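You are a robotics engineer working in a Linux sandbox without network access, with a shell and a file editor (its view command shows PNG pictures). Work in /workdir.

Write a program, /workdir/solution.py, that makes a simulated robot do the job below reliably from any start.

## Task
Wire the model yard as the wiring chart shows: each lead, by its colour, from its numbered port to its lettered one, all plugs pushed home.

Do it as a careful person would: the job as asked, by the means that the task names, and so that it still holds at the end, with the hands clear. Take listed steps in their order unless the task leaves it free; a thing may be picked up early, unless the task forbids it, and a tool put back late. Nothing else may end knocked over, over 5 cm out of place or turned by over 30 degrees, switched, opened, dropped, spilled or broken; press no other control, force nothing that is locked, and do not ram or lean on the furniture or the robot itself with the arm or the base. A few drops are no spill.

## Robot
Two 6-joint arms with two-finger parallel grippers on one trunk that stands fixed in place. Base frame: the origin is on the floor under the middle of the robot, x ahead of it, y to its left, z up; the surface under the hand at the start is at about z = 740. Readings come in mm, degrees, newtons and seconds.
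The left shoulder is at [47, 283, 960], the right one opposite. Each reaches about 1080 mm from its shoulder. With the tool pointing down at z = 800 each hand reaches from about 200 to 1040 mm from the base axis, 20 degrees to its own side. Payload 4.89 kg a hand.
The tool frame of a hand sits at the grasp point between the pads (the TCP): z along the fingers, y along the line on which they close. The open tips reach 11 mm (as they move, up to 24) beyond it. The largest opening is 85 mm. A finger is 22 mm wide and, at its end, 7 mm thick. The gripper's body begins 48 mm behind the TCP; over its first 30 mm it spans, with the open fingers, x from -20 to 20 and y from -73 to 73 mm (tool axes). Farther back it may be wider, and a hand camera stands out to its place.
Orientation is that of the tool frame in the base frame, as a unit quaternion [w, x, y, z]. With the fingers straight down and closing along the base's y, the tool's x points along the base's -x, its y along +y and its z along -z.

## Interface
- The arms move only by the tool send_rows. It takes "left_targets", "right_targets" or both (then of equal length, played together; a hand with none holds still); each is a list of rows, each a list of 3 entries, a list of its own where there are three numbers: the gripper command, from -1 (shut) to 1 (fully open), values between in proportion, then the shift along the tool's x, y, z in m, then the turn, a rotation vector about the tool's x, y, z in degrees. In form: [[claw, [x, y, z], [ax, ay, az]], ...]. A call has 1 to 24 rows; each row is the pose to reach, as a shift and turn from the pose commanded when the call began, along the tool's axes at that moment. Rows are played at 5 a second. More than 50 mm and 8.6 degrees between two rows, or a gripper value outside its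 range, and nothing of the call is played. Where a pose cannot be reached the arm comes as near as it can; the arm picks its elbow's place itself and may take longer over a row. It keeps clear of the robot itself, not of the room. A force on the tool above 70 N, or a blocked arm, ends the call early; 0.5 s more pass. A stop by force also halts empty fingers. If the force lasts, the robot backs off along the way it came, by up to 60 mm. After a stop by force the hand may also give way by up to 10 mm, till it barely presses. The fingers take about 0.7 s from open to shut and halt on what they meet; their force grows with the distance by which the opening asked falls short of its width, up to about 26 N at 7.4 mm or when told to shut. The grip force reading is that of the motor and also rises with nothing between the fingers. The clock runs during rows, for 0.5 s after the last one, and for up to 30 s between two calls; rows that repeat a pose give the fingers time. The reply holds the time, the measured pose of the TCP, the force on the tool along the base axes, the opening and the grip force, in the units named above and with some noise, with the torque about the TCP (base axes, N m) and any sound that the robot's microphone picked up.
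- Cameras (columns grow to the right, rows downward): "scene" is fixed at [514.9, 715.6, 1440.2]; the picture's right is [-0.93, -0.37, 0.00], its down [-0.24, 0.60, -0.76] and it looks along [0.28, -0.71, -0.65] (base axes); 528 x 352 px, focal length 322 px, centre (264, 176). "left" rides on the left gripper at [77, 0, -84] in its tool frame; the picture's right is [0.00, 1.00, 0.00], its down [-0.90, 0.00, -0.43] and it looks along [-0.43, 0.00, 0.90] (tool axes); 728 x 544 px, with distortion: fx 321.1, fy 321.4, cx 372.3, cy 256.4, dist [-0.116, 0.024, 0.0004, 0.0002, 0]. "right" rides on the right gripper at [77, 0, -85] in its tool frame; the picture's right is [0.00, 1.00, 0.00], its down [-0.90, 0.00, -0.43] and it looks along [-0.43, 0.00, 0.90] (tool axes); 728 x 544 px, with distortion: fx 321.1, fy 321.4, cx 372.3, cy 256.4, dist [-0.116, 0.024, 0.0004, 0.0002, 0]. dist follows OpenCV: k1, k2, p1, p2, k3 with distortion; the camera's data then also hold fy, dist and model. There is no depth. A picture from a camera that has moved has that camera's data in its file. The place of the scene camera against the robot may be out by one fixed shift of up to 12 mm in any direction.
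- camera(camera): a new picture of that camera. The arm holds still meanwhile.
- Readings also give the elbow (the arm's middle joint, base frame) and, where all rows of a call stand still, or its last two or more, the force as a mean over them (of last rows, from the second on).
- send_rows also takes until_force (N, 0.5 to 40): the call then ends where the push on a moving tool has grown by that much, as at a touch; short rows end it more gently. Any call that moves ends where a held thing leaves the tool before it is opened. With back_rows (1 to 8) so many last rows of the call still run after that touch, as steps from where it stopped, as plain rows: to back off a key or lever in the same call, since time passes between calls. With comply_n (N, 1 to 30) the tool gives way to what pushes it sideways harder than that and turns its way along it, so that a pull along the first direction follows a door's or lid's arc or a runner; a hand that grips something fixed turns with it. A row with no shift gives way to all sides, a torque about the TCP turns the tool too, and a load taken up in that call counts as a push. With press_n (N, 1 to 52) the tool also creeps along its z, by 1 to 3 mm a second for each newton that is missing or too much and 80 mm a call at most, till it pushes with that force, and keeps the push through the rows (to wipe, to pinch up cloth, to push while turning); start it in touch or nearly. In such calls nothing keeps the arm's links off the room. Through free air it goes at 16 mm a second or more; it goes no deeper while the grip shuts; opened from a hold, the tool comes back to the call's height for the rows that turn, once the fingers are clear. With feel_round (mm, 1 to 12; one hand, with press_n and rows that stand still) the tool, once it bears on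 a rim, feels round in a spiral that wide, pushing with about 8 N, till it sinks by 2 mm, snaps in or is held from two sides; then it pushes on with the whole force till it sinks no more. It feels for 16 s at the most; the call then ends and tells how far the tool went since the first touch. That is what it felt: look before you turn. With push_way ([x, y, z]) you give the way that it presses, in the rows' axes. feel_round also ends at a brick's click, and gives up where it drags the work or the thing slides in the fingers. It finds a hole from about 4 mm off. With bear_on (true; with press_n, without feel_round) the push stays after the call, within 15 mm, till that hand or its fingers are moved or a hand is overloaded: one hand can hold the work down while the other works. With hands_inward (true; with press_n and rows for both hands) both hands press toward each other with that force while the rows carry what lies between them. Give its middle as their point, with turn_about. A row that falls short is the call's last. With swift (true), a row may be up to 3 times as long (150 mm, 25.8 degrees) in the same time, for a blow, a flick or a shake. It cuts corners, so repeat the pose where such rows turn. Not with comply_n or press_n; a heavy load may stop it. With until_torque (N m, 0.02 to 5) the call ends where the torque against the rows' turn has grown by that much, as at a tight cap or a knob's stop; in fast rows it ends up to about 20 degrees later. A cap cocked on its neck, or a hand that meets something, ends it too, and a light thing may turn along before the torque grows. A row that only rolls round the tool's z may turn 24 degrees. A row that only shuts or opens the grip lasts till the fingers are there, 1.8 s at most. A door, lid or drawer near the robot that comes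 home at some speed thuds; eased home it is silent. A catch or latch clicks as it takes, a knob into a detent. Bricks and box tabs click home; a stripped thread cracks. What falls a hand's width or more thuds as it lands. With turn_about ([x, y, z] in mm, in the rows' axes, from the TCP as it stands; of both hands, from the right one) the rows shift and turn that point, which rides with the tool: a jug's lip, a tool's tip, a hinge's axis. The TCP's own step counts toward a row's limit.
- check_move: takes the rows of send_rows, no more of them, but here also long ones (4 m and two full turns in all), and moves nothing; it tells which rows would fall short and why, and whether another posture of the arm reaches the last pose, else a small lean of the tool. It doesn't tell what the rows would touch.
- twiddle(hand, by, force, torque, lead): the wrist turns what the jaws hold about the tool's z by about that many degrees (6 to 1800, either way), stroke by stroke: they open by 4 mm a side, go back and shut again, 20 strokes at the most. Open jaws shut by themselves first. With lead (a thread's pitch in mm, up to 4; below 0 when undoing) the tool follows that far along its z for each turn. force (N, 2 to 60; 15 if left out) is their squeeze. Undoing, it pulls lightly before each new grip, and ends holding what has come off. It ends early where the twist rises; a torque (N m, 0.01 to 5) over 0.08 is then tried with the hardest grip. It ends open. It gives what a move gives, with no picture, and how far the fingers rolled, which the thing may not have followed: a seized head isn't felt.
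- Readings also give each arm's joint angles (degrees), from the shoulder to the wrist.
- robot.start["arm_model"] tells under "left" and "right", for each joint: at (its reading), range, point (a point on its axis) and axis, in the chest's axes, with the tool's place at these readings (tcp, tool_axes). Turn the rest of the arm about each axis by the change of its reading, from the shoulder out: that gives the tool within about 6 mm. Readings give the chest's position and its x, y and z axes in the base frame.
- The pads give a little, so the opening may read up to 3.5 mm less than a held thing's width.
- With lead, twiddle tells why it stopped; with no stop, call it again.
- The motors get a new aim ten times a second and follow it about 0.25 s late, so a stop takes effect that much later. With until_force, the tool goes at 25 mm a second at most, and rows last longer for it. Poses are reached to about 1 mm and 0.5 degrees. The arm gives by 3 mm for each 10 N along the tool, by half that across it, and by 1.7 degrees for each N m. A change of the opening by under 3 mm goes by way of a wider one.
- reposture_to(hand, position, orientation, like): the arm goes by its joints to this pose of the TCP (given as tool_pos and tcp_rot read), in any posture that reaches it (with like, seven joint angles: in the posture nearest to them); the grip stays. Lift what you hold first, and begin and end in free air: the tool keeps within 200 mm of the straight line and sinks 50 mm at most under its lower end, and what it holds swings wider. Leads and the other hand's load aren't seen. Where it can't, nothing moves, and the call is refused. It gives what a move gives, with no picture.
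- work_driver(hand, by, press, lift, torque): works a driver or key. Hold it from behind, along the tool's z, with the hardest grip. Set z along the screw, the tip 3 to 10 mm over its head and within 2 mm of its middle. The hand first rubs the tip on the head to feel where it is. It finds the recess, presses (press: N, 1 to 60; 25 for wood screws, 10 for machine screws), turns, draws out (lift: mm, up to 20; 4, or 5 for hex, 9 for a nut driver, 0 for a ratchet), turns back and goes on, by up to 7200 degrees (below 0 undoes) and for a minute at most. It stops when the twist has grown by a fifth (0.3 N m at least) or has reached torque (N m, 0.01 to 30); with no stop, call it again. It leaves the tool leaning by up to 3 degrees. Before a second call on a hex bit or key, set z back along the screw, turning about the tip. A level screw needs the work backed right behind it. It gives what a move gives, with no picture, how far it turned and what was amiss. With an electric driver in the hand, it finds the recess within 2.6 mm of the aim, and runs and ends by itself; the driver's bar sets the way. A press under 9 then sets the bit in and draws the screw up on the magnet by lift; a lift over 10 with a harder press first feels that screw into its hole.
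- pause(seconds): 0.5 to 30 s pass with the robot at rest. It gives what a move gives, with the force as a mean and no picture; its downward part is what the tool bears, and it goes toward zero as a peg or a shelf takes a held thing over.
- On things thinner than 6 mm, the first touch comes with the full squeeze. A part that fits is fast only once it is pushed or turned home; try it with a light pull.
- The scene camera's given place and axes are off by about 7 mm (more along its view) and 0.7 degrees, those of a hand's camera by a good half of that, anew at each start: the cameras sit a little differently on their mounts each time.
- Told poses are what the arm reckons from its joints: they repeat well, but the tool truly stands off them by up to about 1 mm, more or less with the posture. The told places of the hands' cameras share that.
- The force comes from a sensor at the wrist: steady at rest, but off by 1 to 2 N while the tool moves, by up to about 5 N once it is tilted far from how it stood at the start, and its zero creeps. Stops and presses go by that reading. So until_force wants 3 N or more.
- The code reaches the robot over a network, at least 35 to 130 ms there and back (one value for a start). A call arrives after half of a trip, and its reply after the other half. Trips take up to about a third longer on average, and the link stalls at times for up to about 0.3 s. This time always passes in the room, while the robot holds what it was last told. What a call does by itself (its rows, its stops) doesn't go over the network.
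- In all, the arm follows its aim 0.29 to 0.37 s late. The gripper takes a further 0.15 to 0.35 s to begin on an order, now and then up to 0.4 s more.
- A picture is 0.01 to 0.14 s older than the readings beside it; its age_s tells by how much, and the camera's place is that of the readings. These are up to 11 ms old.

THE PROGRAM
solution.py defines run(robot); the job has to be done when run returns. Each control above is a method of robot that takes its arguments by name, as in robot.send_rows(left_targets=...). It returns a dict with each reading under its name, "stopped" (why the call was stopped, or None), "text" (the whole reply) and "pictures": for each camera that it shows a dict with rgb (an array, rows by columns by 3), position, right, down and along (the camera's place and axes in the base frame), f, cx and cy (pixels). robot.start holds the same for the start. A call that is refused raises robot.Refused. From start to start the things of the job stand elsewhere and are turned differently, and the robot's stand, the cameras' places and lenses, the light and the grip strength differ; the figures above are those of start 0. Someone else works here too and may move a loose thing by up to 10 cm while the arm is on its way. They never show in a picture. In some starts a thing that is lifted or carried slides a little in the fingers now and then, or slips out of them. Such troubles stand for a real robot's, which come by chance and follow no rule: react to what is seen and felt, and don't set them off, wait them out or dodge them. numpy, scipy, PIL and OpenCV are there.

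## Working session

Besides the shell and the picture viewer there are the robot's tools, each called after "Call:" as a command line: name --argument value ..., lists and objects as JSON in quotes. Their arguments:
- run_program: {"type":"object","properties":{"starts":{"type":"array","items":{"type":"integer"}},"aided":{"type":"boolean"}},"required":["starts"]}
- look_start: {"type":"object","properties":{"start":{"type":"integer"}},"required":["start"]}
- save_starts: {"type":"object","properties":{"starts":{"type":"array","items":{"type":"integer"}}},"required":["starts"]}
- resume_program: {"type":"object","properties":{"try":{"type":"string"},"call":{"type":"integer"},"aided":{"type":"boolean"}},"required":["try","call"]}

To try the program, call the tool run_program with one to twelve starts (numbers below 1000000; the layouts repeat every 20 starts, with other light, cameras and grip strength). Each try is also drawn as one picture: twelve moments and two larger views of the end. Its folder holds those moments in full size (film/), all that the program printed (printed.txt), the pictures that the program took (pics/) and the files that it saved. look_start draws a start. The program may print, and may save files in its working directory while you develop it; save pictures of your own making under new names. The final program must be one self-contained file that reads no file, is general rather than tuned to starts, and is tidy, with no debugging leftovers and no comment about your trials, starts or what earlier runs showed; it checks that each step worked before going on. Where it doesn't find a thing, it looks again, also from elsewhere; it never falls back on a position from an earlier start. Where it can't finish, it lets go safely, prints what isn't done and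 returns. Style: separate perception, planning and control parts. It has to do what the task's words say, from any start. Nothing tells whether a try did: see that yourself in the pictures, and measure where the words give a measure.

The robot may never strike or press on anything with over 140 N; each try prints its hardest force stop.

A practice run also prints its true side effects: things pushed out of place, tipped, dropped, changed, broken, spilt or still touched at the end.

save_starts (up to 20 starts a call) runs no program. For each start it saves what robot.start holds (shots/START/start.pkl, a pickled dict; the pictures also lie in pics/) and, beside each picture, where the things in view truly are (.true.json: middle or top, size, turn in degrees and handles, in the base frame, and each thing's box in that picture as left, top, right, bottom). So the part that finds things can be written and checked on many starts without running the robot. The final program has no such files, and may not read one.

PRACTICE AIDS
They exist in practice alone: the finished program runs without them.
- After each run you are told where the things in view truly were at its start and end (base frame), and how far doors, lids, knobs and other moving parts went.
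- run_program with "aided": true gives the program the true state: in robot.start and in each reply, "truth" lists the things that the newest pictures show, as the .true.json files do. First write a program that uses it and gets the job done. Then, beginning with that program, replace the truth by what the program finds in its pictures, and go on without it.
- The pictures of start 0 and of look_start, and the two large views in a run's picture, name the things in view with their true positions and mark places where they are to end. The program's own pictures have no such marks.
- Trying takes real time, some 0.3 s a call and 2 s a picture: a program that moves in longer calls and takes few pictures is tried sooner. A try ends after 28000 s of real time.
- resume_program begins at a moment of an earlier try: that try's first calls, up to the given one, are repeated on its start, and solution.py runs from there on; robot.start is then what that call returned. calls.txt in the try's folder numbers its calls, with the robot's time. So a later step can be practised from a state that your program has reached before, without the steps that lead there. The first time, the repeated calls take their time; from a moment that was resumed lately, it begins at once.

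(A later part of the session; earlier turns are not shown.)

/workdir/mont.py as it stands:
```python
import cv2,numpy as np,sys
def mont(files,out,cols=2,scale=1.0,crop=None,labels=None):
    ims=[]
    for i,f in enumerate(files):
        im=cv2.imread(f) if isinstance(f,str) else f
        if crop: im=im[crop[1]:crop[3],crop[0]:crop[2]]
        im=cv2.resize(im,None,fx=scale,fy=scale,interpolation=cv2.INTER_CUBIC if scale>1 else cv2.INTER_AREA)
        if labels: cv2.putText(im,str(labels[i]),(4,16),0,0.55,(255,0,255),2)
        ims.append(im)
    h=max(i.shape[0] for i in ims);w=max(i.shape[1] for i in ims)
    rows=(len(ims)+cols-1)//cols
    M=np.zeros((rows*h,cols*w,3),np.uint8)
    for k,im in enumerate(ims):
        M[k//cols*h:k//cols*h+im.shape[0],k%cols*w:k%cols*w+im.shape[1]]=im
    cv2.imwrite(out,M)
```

View /workdir/v/a.png

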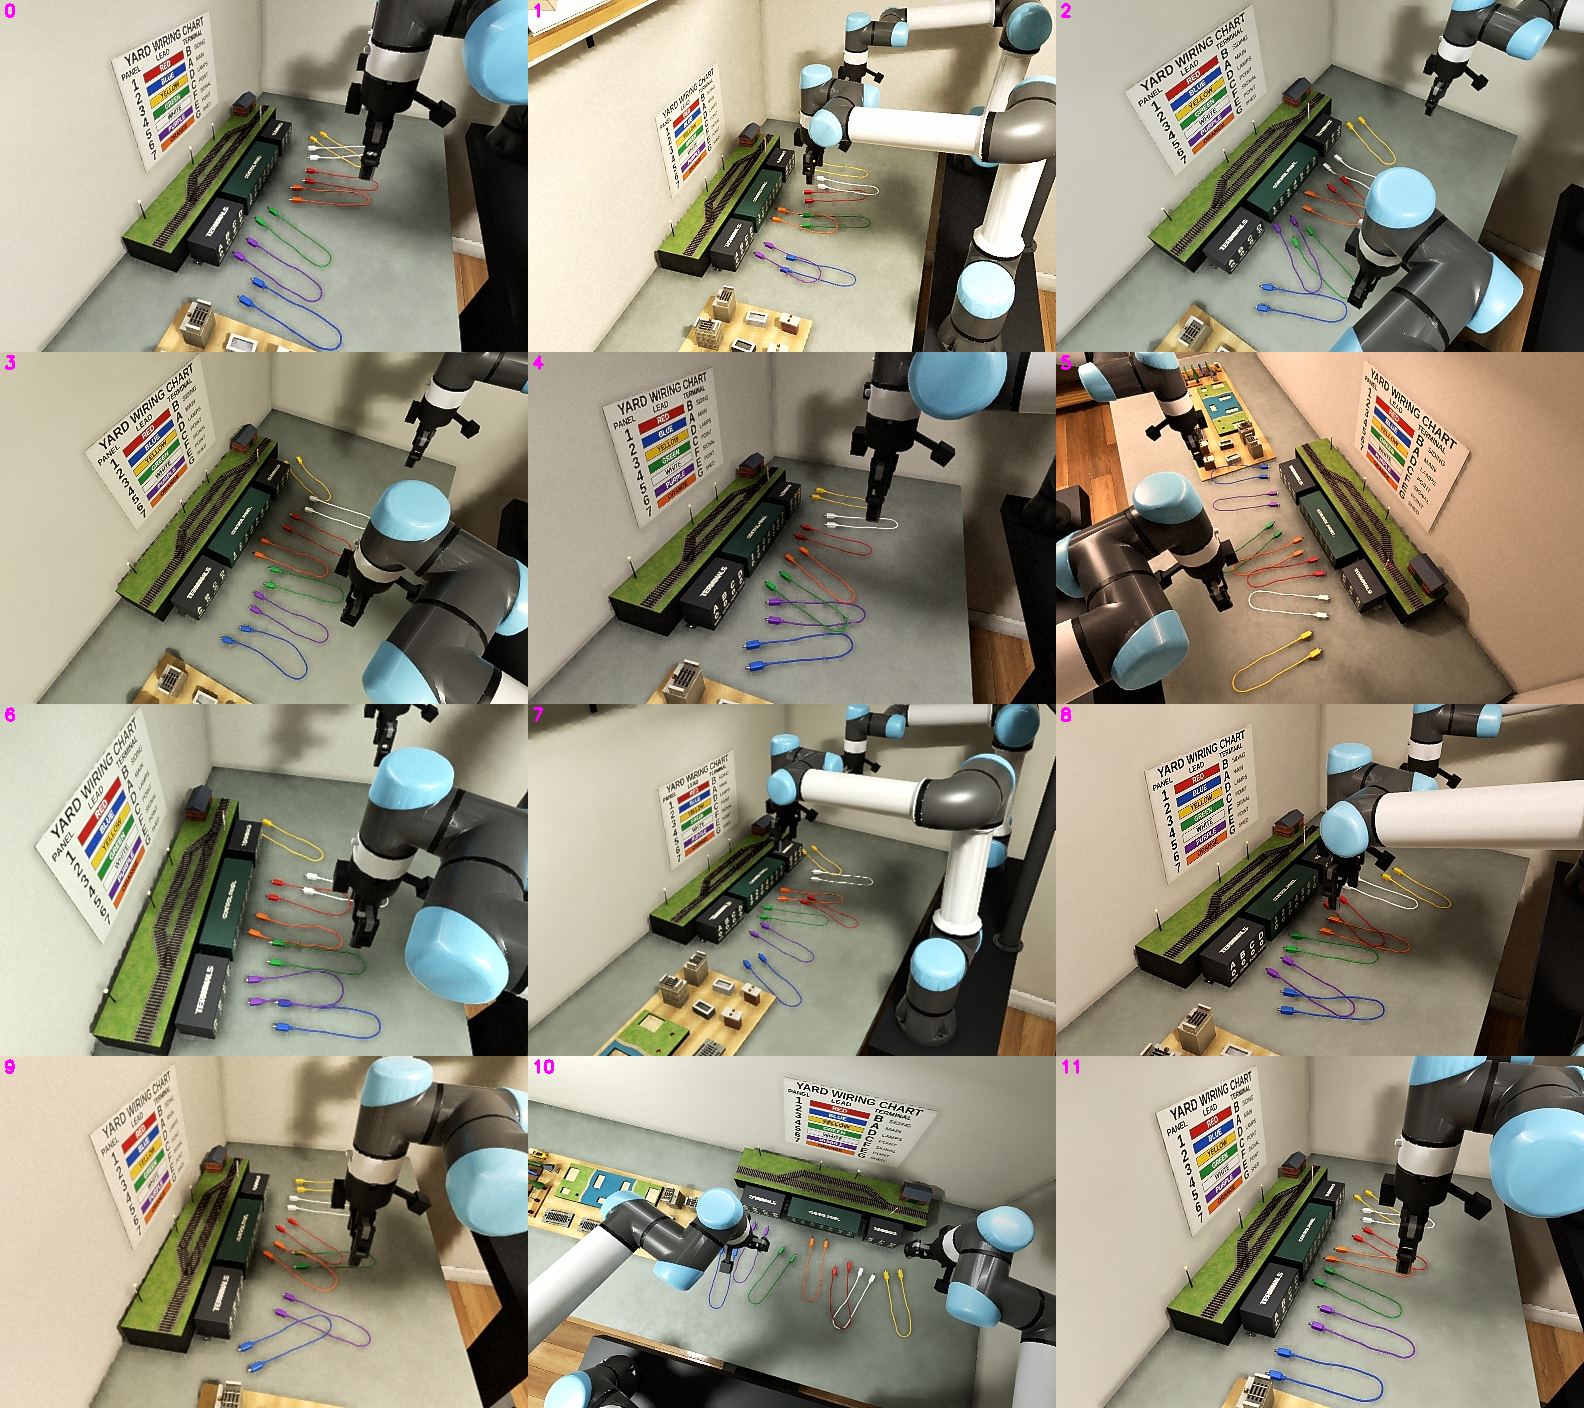

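View /workdir/v/b.png

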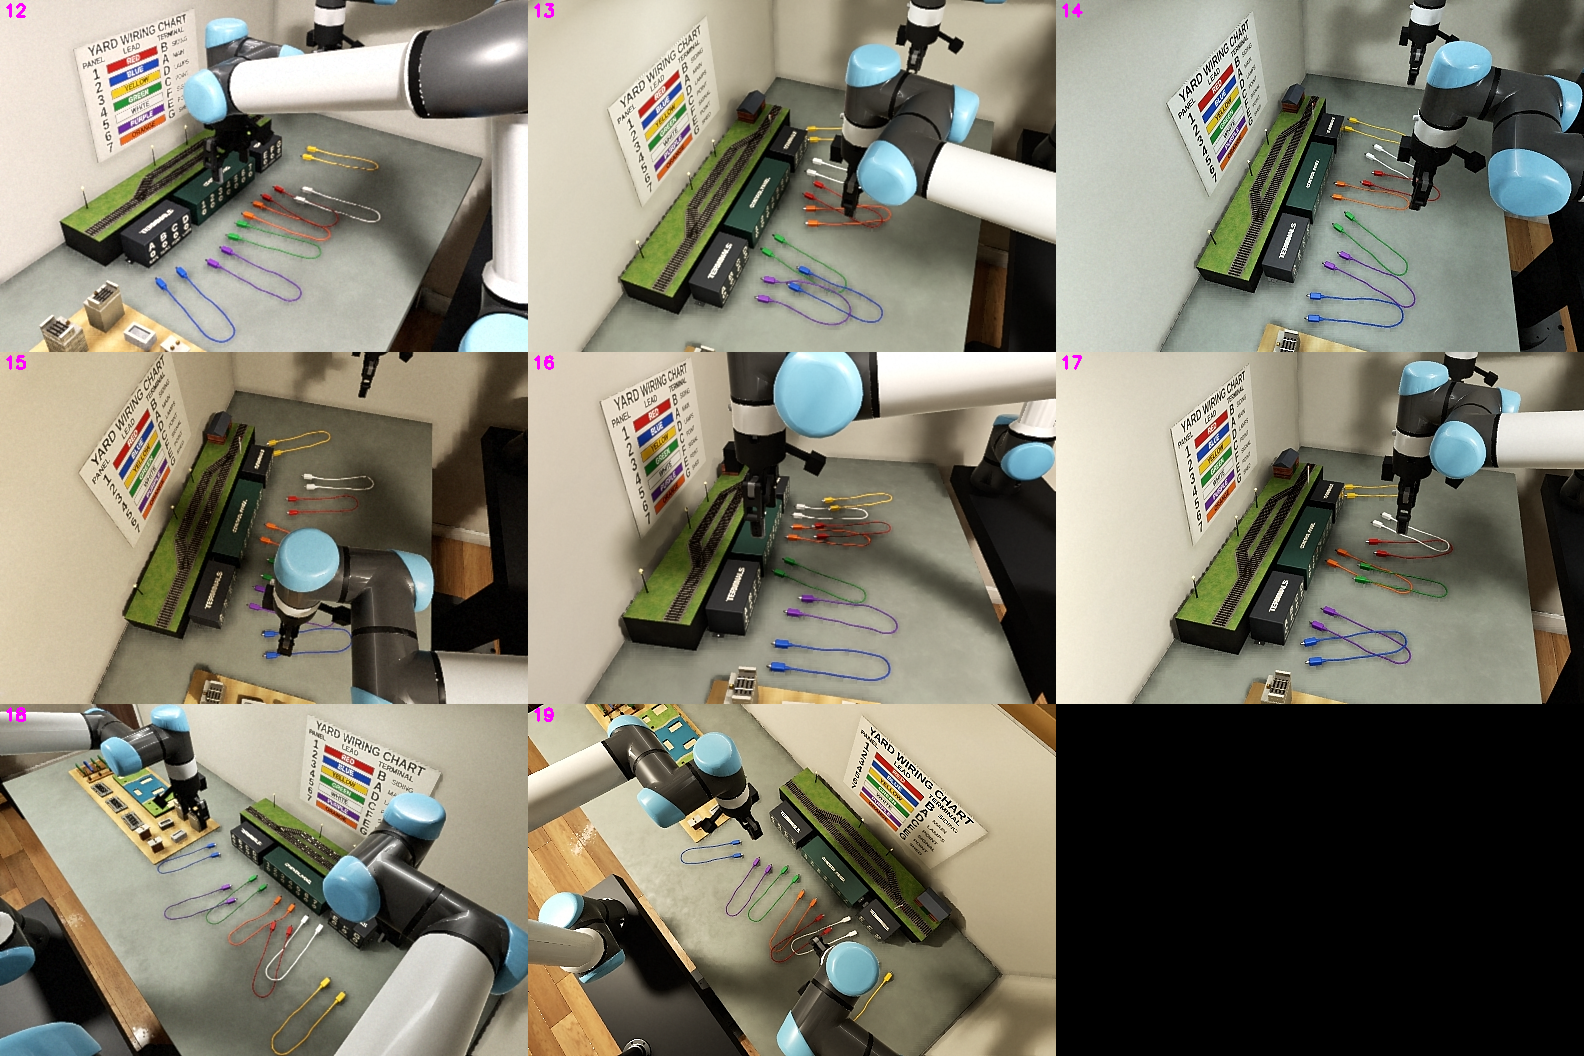

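View /workdir/v/c.png

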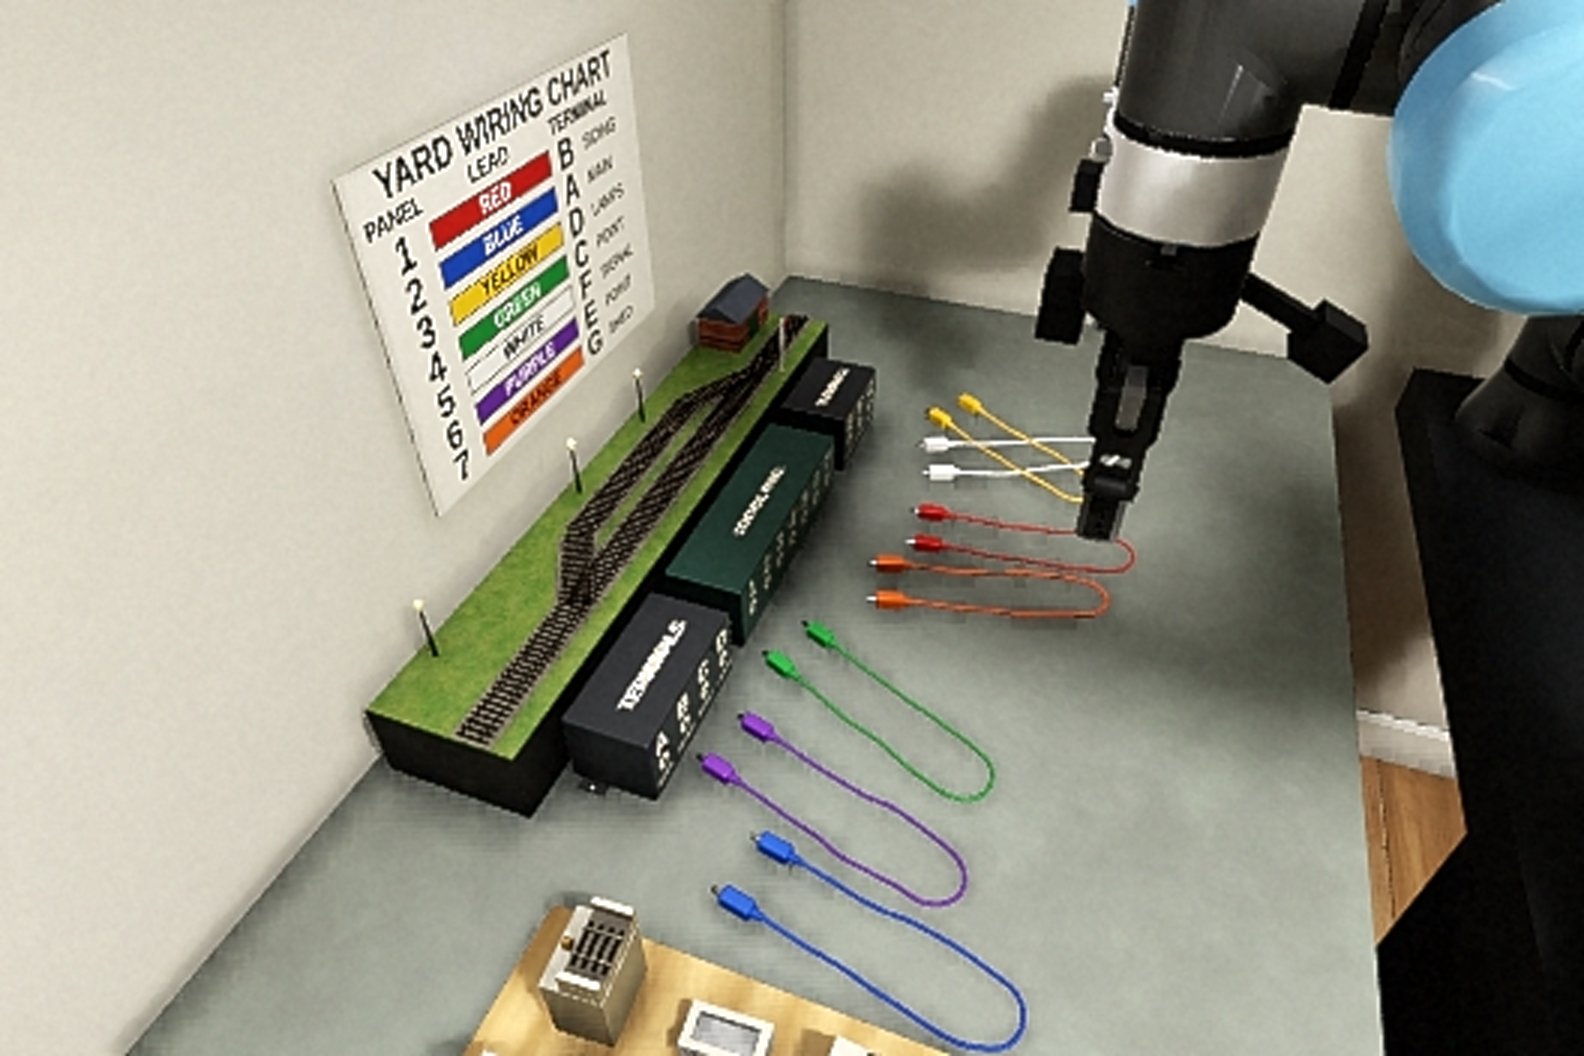

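View /workdir/v/d.png

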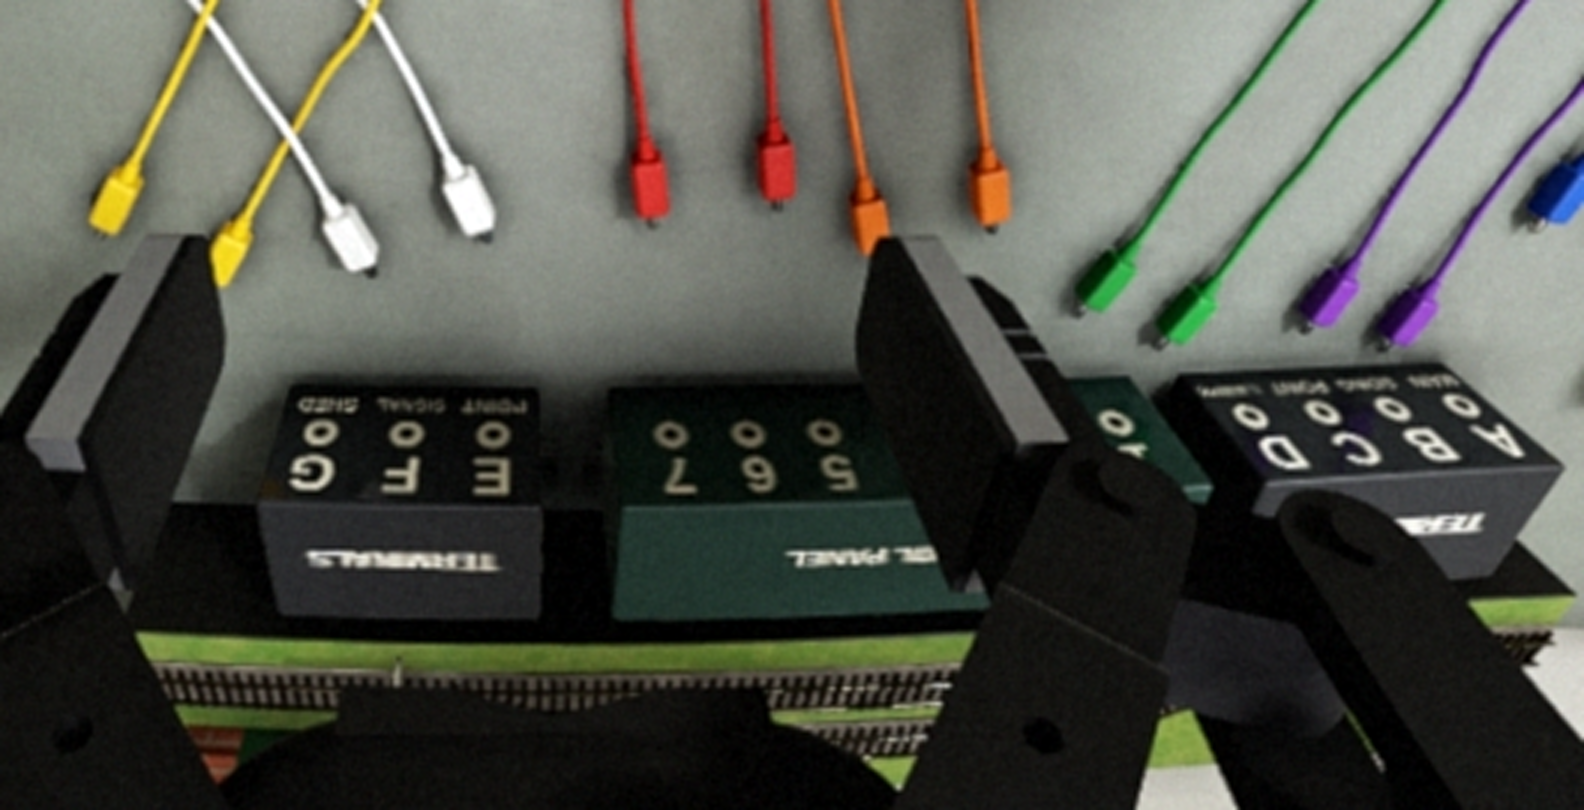

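```bash
cd /workdir; python3 -c "
from mont import *
fs=lambda r:[f'shots/{i}/pics/000_{c}.png' for i in r for c in('right','left')]
lb=lambda r:[f'{i}{c}' for i in r for c in 'RL']
mont(fs(range(10)),'v/a.png',4,0.66,labels=lb(range(10)))
mont(fs(range(10,20)),'v/b.png',4,0.66,labels=lb(range(10,20)))
import json,pickle
for i in range(20):
    s=pickle.load(open(f'shots/{i}/start.pkl','rb'))
    T={}
    for c in ('scene','left','right'):
        for t in json.load(open(f'shots/{i}/pics/000_{c}.true.json'))['things']:
            T[(t['name'],tuple(t['centre']))]=t
    print(i,s['left_tool_pos'],s['right_tool_pos'],s['left_tcp_rot'],s['right_tcp_rot'],s['chest position'],s['pictures']['left']['rgb'].shape,s['pictures']['left']['f'],s['pictures']['right']['f'],s['pictures']['left'].get('dist'))
    print('   ',[(t['name'][:3],*map(int,t['centre']),int(t['yaw']+90)) for t in T.values() if 'plug' in t['name']])
    print('   ',set(t['name'] for t in T.values() if 'plug' not in t['name'] and 'lead' not in t['name']))
"
```

```text
0 [505.5, 242.4, 1105.1] [532.7, -174.8, 1007.9] [0.0, 0.0, 1.0, 0.0] [0.0, 0.0, 1.0, 0.0] [0.2, -0.1, 959.9] (544, 728, 3) 321.1 321.1 [-0.116   0.024   0.0004  0.0002  0.    ]
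    [('red', 662, -69, 747, 9), ('red', 671, -123, 747, 9), ('blu', 691, 380, 747, -11), ('blu', 681, 327, 747, -11), ('yel', 709, -310, 747, -31), ('yel', 681, -356, 747, -31), ('gre', 747, 147, 747, -24), ('gre', 725, 97, 747, -24), ('whi', 679, -200, 747, 21), ('whi', 699, -253, 747, 23)]
    set()
1 [521.2, 206.9, 1088.8] [507.7, -236.6, 1086.3] [0.0, 0.0, 1.0, 0.0] [0.0, -0.001, 1.0, 0.0] [0.2, 0.2, 959.9] (544, 728, 3) 321.1 321.1 [-0.116   0.024   0.0004  0.0002  0.    ]
    [('red', 620, -78, 747, 21), ('red', 639, -128, 747, 18), ('blu', 596, 270, 747, -1), ('blu', 595, 216, 747, -1), ('yel', 667, -276, 747, 3), ('yel', 670, -330, 747, 3), ('gre', 590, 55, 747, 16), ('gre', 605, 3, 747, 16), ('whi', 598, -177, 747, 0), ('whi', 616, -227, 747, 0)]
    set()
2 [546.4, 127.2, 1038.3] [614.6, -393.4, 1033.5] [0.001, -0.001, 1.0, 0.0] [-0.001, 0.0, 1.0, 0.001] [-0.3, -0.0, 960.1] (544, 728, 3) 321.1 321.1 [-0.116   0.024   0.0004  0.0002  0.    ]
    [('red', 798, -171, 747, -16), ('red', 781, -222, 747, -18), ('blu', 760, 243, 747, 23), ('blu', 781, 193, 747, 23), ('yel', 886, -447, 747, -26), ('yel', 862, -496, 747, -26), ('gre', 792, 46, 747, -30), ('gre', 776, -7, 747, -20), ('whi', 858, -237, 747, -14), ('whi', 845, -289, 747, -14)]
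    set()
3 [542.6, 137.9, 1061.7] [535.8, -284.6, 1077.2] [0.0, 0.0, 1.0, 0.0] [0.0, 0.0, 1.0, 0.0] [-0.1, -0.1, 960.1] (544, 728, 3) 321.1 321.1 [-0.116   0.024   0.0004  0.0002  0.    ]
    [('red', 799, -130, 747, -4), ('red', 795, -184, 747, -4), ('blu', 789, 278, 747, 13), ('blu', 759, 228, 747, 17), ('yel', 929, -397, 747, -39), ('yel', 895, -439, 747, -39), ('gre', 757, 80, 747, 12), ('gre', 768, 27, 747, 12), ('whi', 765, -233, 747, 5), ('whi', 770, -287, 747, 5)]
    set()
4 [536.4, 162.0, 1091.4] [592.7, -250.9, 1067.4] [0.0, 0.0, 1.0, 0.0] [0.0, 0.0, 1.0, 0.0] [0.1, -0.0, 959.8] (544, 728, 3) 321.1 321.1 [-0.116   0.024   0.0004  0.0002  0.    ]
    [('red', 772, -133, 747, -4), ('red', 769, -187, 747, -4), ('blu', 710, 319, 747, 33), ('blu', 739, 276, 747, 33), ('yel', 798, -384, 747, 0), ('yel', 797, -438, 747, 0), ('gre', 773, 96, 747, -24), ('gre', 751, 47, 747, -23), ('whi', 698, -230, 747, 18), ('whi', 714, -281, 747, 18)]
    set()
5 [584.7, 258.5, 1011.3] [530.1, -182.5, 1024.8] [0.0, -0.001, 1.0, 0.0] [0.0, 0.0, 1.0, 0.0] [-0.2, 0.3, 959.8] (544, 728, 3) 321.1 321.1 [-0.116   0.024   0.0004  0.0002  0.    ]
    [('red', 795, -72, 747, -10), ('red', 791, -125, 747, -20), ('blu', 805, 396, 747, -24), ('blu', 784, 347, 747, -24), ('yel', 673, -278, 747, 2), ('yel', 675, -332, 747, 2), ('gre', 720, 119, 747, 20), ('gre', 731, 72, 747, 20), ('whi', 766, -202, 747, -33), ('whi', 736, -247, 747, -33)]
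    set()
6 [555.7, 72.1, 1069.3] [517.2, -381.8, 1095.8] [0.0, 0.0, 1.0, 0.0] [0.001, 0.0, 1.0, -0.002] [-0.0, 0.0, 960.0] (544, 728, 3) 321.1 321.1 [-0.116   0.024   0.0004  0.0002  0.    ]
    [('red', 722, -171, 747, -4), ('red', 718, -224, 747, -4), ('blu', 650, 171, 747, 4), ('blu', 654, 117, 747, 4), ('yel', 810, -413, 747, -24), ('yel', 787, -463, 747, -24), ('gre', 688, 21, 747, 2), ('gre', 690, -33, 747, 2), ('whi', 627, -210, 747, -4), ('whi', 623, -264, 747, -4)]
    set()
7 [556.4, 241.8, 1109.0] [545.2, -242.6, 1084.4] [0.0, 0.0, 1.0, 0.0] [0.0, 0.0, 1.0, 0.0] [-0.1, -0.0, 960.1] (544, 728, 3) 321.1 321.1 [-0.116   0.024   0.0004  0.0002  0.    ]
    [('red', 596, 35, 747, -5), ('red', 584, 0, 747, -16), ('blu', 605, 407, 747, -29), ('blu', 579, 360, 747, -29), ('yel', 760, -289, 747, -31), ('yel', 733, -335, 747, -31), ('gre', 680, 179, 747, 17), ('gre', 694, 127, 747, 16), ('whi', 624, -118, 747, 20), ('whi', 640, -169, 747, 20)]
    set()
8 [556.6, 209.9, 1020.0] [530.5, -181.5, 1038.5] [0.0, 0.0, 1.0, 0.0] [0.0, -0.001, 1.0, 0.0] [0.0, 0.0, 960.1] (544, 728, 3) 321.1 321.1 [-0.116   0.024   0.0004  0.0002  0.    ]
    [('red', 727, -70, 747, -27), ('red', 702, -118, 747, -27), ('blu', 634, 321, 747, 19), ('blu', 656, 273, 747, 14), ('yel', 629, -291, 747, -21), ('yel', 609, -341, 747, -21), ('gre', 726, 142, 747, 14), ('gre', 740, 90, 747, 14), ('whi', 720, -188, 747, -5), ('whi', 715, -241, 747, -5)]
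    set()
9 [604.8, 211.3, 1050.8] [513.4, -320.2, 1066.4] [-0.001, 0.0, 1.0, 0.0] [0.0, 0.0, 1.0, 0.0] [0.1, 0.0, 960.1] (544, 728, 3) 321.1 321.1 [-0.116   0.024   0.0004  0.0002  0.    ]
    [('red', 771, -133, 747, -35), ('red', 739, -176, 747, -34), ('blu', 766, 326, 747, 37), ('blu', 799, 283, 747, 37), ('yel', 727, -361, 747, 10), ('yel', 736, -414, 747, 10), ('gre', 694, 14, 747, 11), ('gre', 703, -39, 747, 11), ('whi', 749, -249, 747, 0), ('whi', 748, -303, 747, 0)]
    set()
10 [550.7, 101.4, 1059.5] [629.6, -373.0, 1096.2] [0.001, -0.003, 1.0, 0.0] [0.0, 0.0, 1.0, -0.002] [-0.0, -0.1, 959.9] (544, 728, 3) 321.1 321.1 [-0.116   0.024   0.0004  0.0002  0.    ]
    [('red', 597, -189, 747, 1), ('red', 631, -238, 747, 5), ('blu', 565, 246, 747, 5), ('blu', 570, 192, 747, 5), ('yel', 631, -381, 747, 22), ('yel', 651, -431, 747, 22), ('gre', 620, 25, 747, -21), ('gre', 601, -26, 747, -21), ('whi', 620, -284, 747, -9), ('whi', 606, -331, 747, -16)]
    set()
11 [594.6, 233.9, 1049.1] [550.3, -352.3, 1011.5] [0.001, 0.0, 1.0, 0.0] [-0.001, 0.0, 1.0, 0.0] [0.1, 0.1, 960.0] (544, 728, 3) 321.1 321.1 [-0.116   0.024   0.0004  0.0002  0.    ]
    [('red', 742, -137, 747, -20), ('red', 722, -185, 747, -26), ('blu', 800, 354, 747, 4), ('blu', 804, 300, 747, 4), ('yel', 799, -366, 747, -35), ('yel', 767, -410, 747, -34), ('gre', 797, 79, 747, -14), ('gre', 784, 27, 747, -14), ('whi', 735, -241, 747, 4), ('whi', 748, -296, 747, 5)]
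    set()
12 [631.4, 242.9, 1011.6] [636.0, -190.3, 1058.1] [0.001, 0.0, 1.0, -0.001] [0.0, 0.0, 1.0, 0.0] [-0.1, -0.0, 959.9] (544, 728, 3) 321.1 321.1 [-0.116   0.024   0.0004  0.0002  0.    ]
    [('red', 706, -15, 747, -8), ('red', 698, -68, 747, -8), ('blu', 730, 393, 747, -16), ('blu', 714, 341, 747, -16), ('yel', 715, -273, 747, 13), ('yel', 727, -326, 747, 13), ('gre', 686, 174, 747, 12), ('gre', 697, 121, 747, 12), ('whi', 621, -56, 747, 6), ('whi', 627, -109, 747, 6)]
    set()
13 [527.0, 190.3, 1111.5] [504.3, -245.1, 1108.0] [0.0, 0.0, 1.0, 0.0] [0.0, 0.0, 1.0, 0.0] [-0.1, 0.1, 959.9] (544, 728, 3) 321.1 321.1 [-0.116   0.024   0.0004  0.0002  0.    ]
    [('red', 715, -91, 747, -11), ('red', 704, -144, 747, -12), ('blu', 649, 207, 747, -7), ('blu', 642, 153, 747, -7), ('yel', 784, -331, 747, 26), ('yel', 808, -380, 747, 26), ('gre', 752, 134, 747, -15), ('gre', 739, 82, 747, -15), ('whi', 741, -184, 747, -1), ('whi', 740, -238, 747, -1)]
    set()
14 [598.2, 222.7, 1041.8] [640.8, -195.8, 1048.4] [0.0, 0.0, 1.0, 0.0] [0.0, 0.0, 1.0, 0.0] [-0.1, 0.1, 960.0] (544, 728, 3) 321.1 321.1 [-0.116   0.024   0.0004  0.0002  0.    ]
    [('red', 712, -6, 747, -5), ('red', 683, -58, 747, 4), ('blu', 765, 442, 747, 11), ('blu', 776, 389, 747, 11), ('yel', 825, -252, 747, -7), ('yel', 818, -305, 747, -7), ('gre', 764, 179, 747, -26), ('gre', 740, 131, 747, -30), ('whi', 722, -130, 747, -23), ('whi', 701, -179, 747, -24)]
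    set()
15 [713.0, 376.6, 1013.4] [653.9, -316.9, 1053.7] [0.0, -0.001, 1.0, 0.0] [0.0, -0.001, 1.0, 0.0] [0.1, -0.1, 960.1] (544, 728, 3) 321.1 321.1 [-0.116   0.024   0.0004  0.0002  0.    ]
    [('red', 779, -44, 747, 20), ('red', 793, -97, 747, 16), ('blu', 742, 401, 747, 19), ('blu', 760, 350, 747, 19), ('yel', 889, -282, 747, 34), ('yel', 919, -327, 747, 34), ('gre', 805, 194, 747, -5), ('gre', 801, 141, 747, -5), ('whi', 743, -161, 747, 15), ('whi', 761, -202, 747, 5)]
    set()
16 [687.2, 259.1, 1046.5] [556.6, -325.8, 1075.4] [0.0, 0.0, 1.0, 0.0] [0.0, -0.001, 1.0, 0.0] [-0.0, 0.0, 959.8] (544, 728, 3) 321.1 321.1 [-0.116   0.024   0.0004  0.0002  0.    ]
    [('red', 610, -105, 747, 12), ('red', 621, -159, 747, 15), ('blu', 657, 336, 747, 2), ('blu', 659, 282, 747, 2), ('yel', 582, -267, 747, 25), ('yel', 605, -316, 747, 25), ('gre', 702, 69, 747, -20), ('gre', 684, 18, 747, -22), ('whi', 694, -205, 747, -2), ('whi', 691, -259, 747, -2)]
    set()
17 [568.3, 182.8, 1049.6] [507.9, -238.5, 1099.5] [0.0, 0.0, 1.0, 0.0] [0.0, 0.0, 1.0, 0.0] [-0.2, -0.0, 959.9] (544, 728, 3) 321.1 321.1 [-0.116   0.024   0.0004  0.0002  0.    ]
    [('red', 630, -57, 747, 3), ('red', 661, -105, 747, 18), ('blu', 710, 346, 747, 23), ('blu', 736, 298, 747, 31), ('yel', 774, -327, 747, 20), ('yel', 793, -378, 747, 20), ('gre', 665, 63, 747, -2), ('gre', 664, 9, 747, -5), ('whi', 664, -193, 747, -18), ('whi', 644, -242, 747, -25)]
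    set()
18 [625.7, 299.9, 1012.6] [679.1, -249.2, 1044.4] [-0.001, 0.0, 1.0, -0.001] [0.0, 0.0, 1.0, 0.0] [-0.2, -0.0, 960.0] (544, 728, 3) 321.1 321.1 [-0.116   0.024   0.0004  0.0002  0.    ]
    [('red', 654, -10, 747, 29), ('red', 680, -57, 747, 28), ('blu', 725, 413, 747, -21), ('blu', 705, 362, 747, -21), ('yel', 637, -240, 747, 0), ('yel', 637, -294, 747, 0), ('gre', 735, 179, 747, -3), ('gre', 733, 125, 747, -2), ('whi', 744, -63, 747, 11), ('whi', 754, -116, 747, 11)]
    set()
19 [597.9, 261.1, 1099.1] [539.0, -154.5, 1089.6] [0.0, 0.0, 1.0, 0.0] [0.0, 0.0, 1.0, 0.001] [0.0, -0.0, 959.9] (544, 728, 3) 321.1 321.1 [-0.116   0.024   0.0004  0.0002  0.    ]
    [('red', 636, -42, 747, -5), ('red', 628, -95, 747, -7), ('blu', 580, 383, 747, -31), ('blu', 553, 336, 747, -31), ('yel', 674, -293, 747, 9), ('yel', 683, -346, 747, 9), ('gre', 653, 178, 747, 10), ('gre', 663, 125, 747, 10), ('whi', 706, -109, 747, -18), ('whi', 689, -160, 747, -18)]
    set()
```

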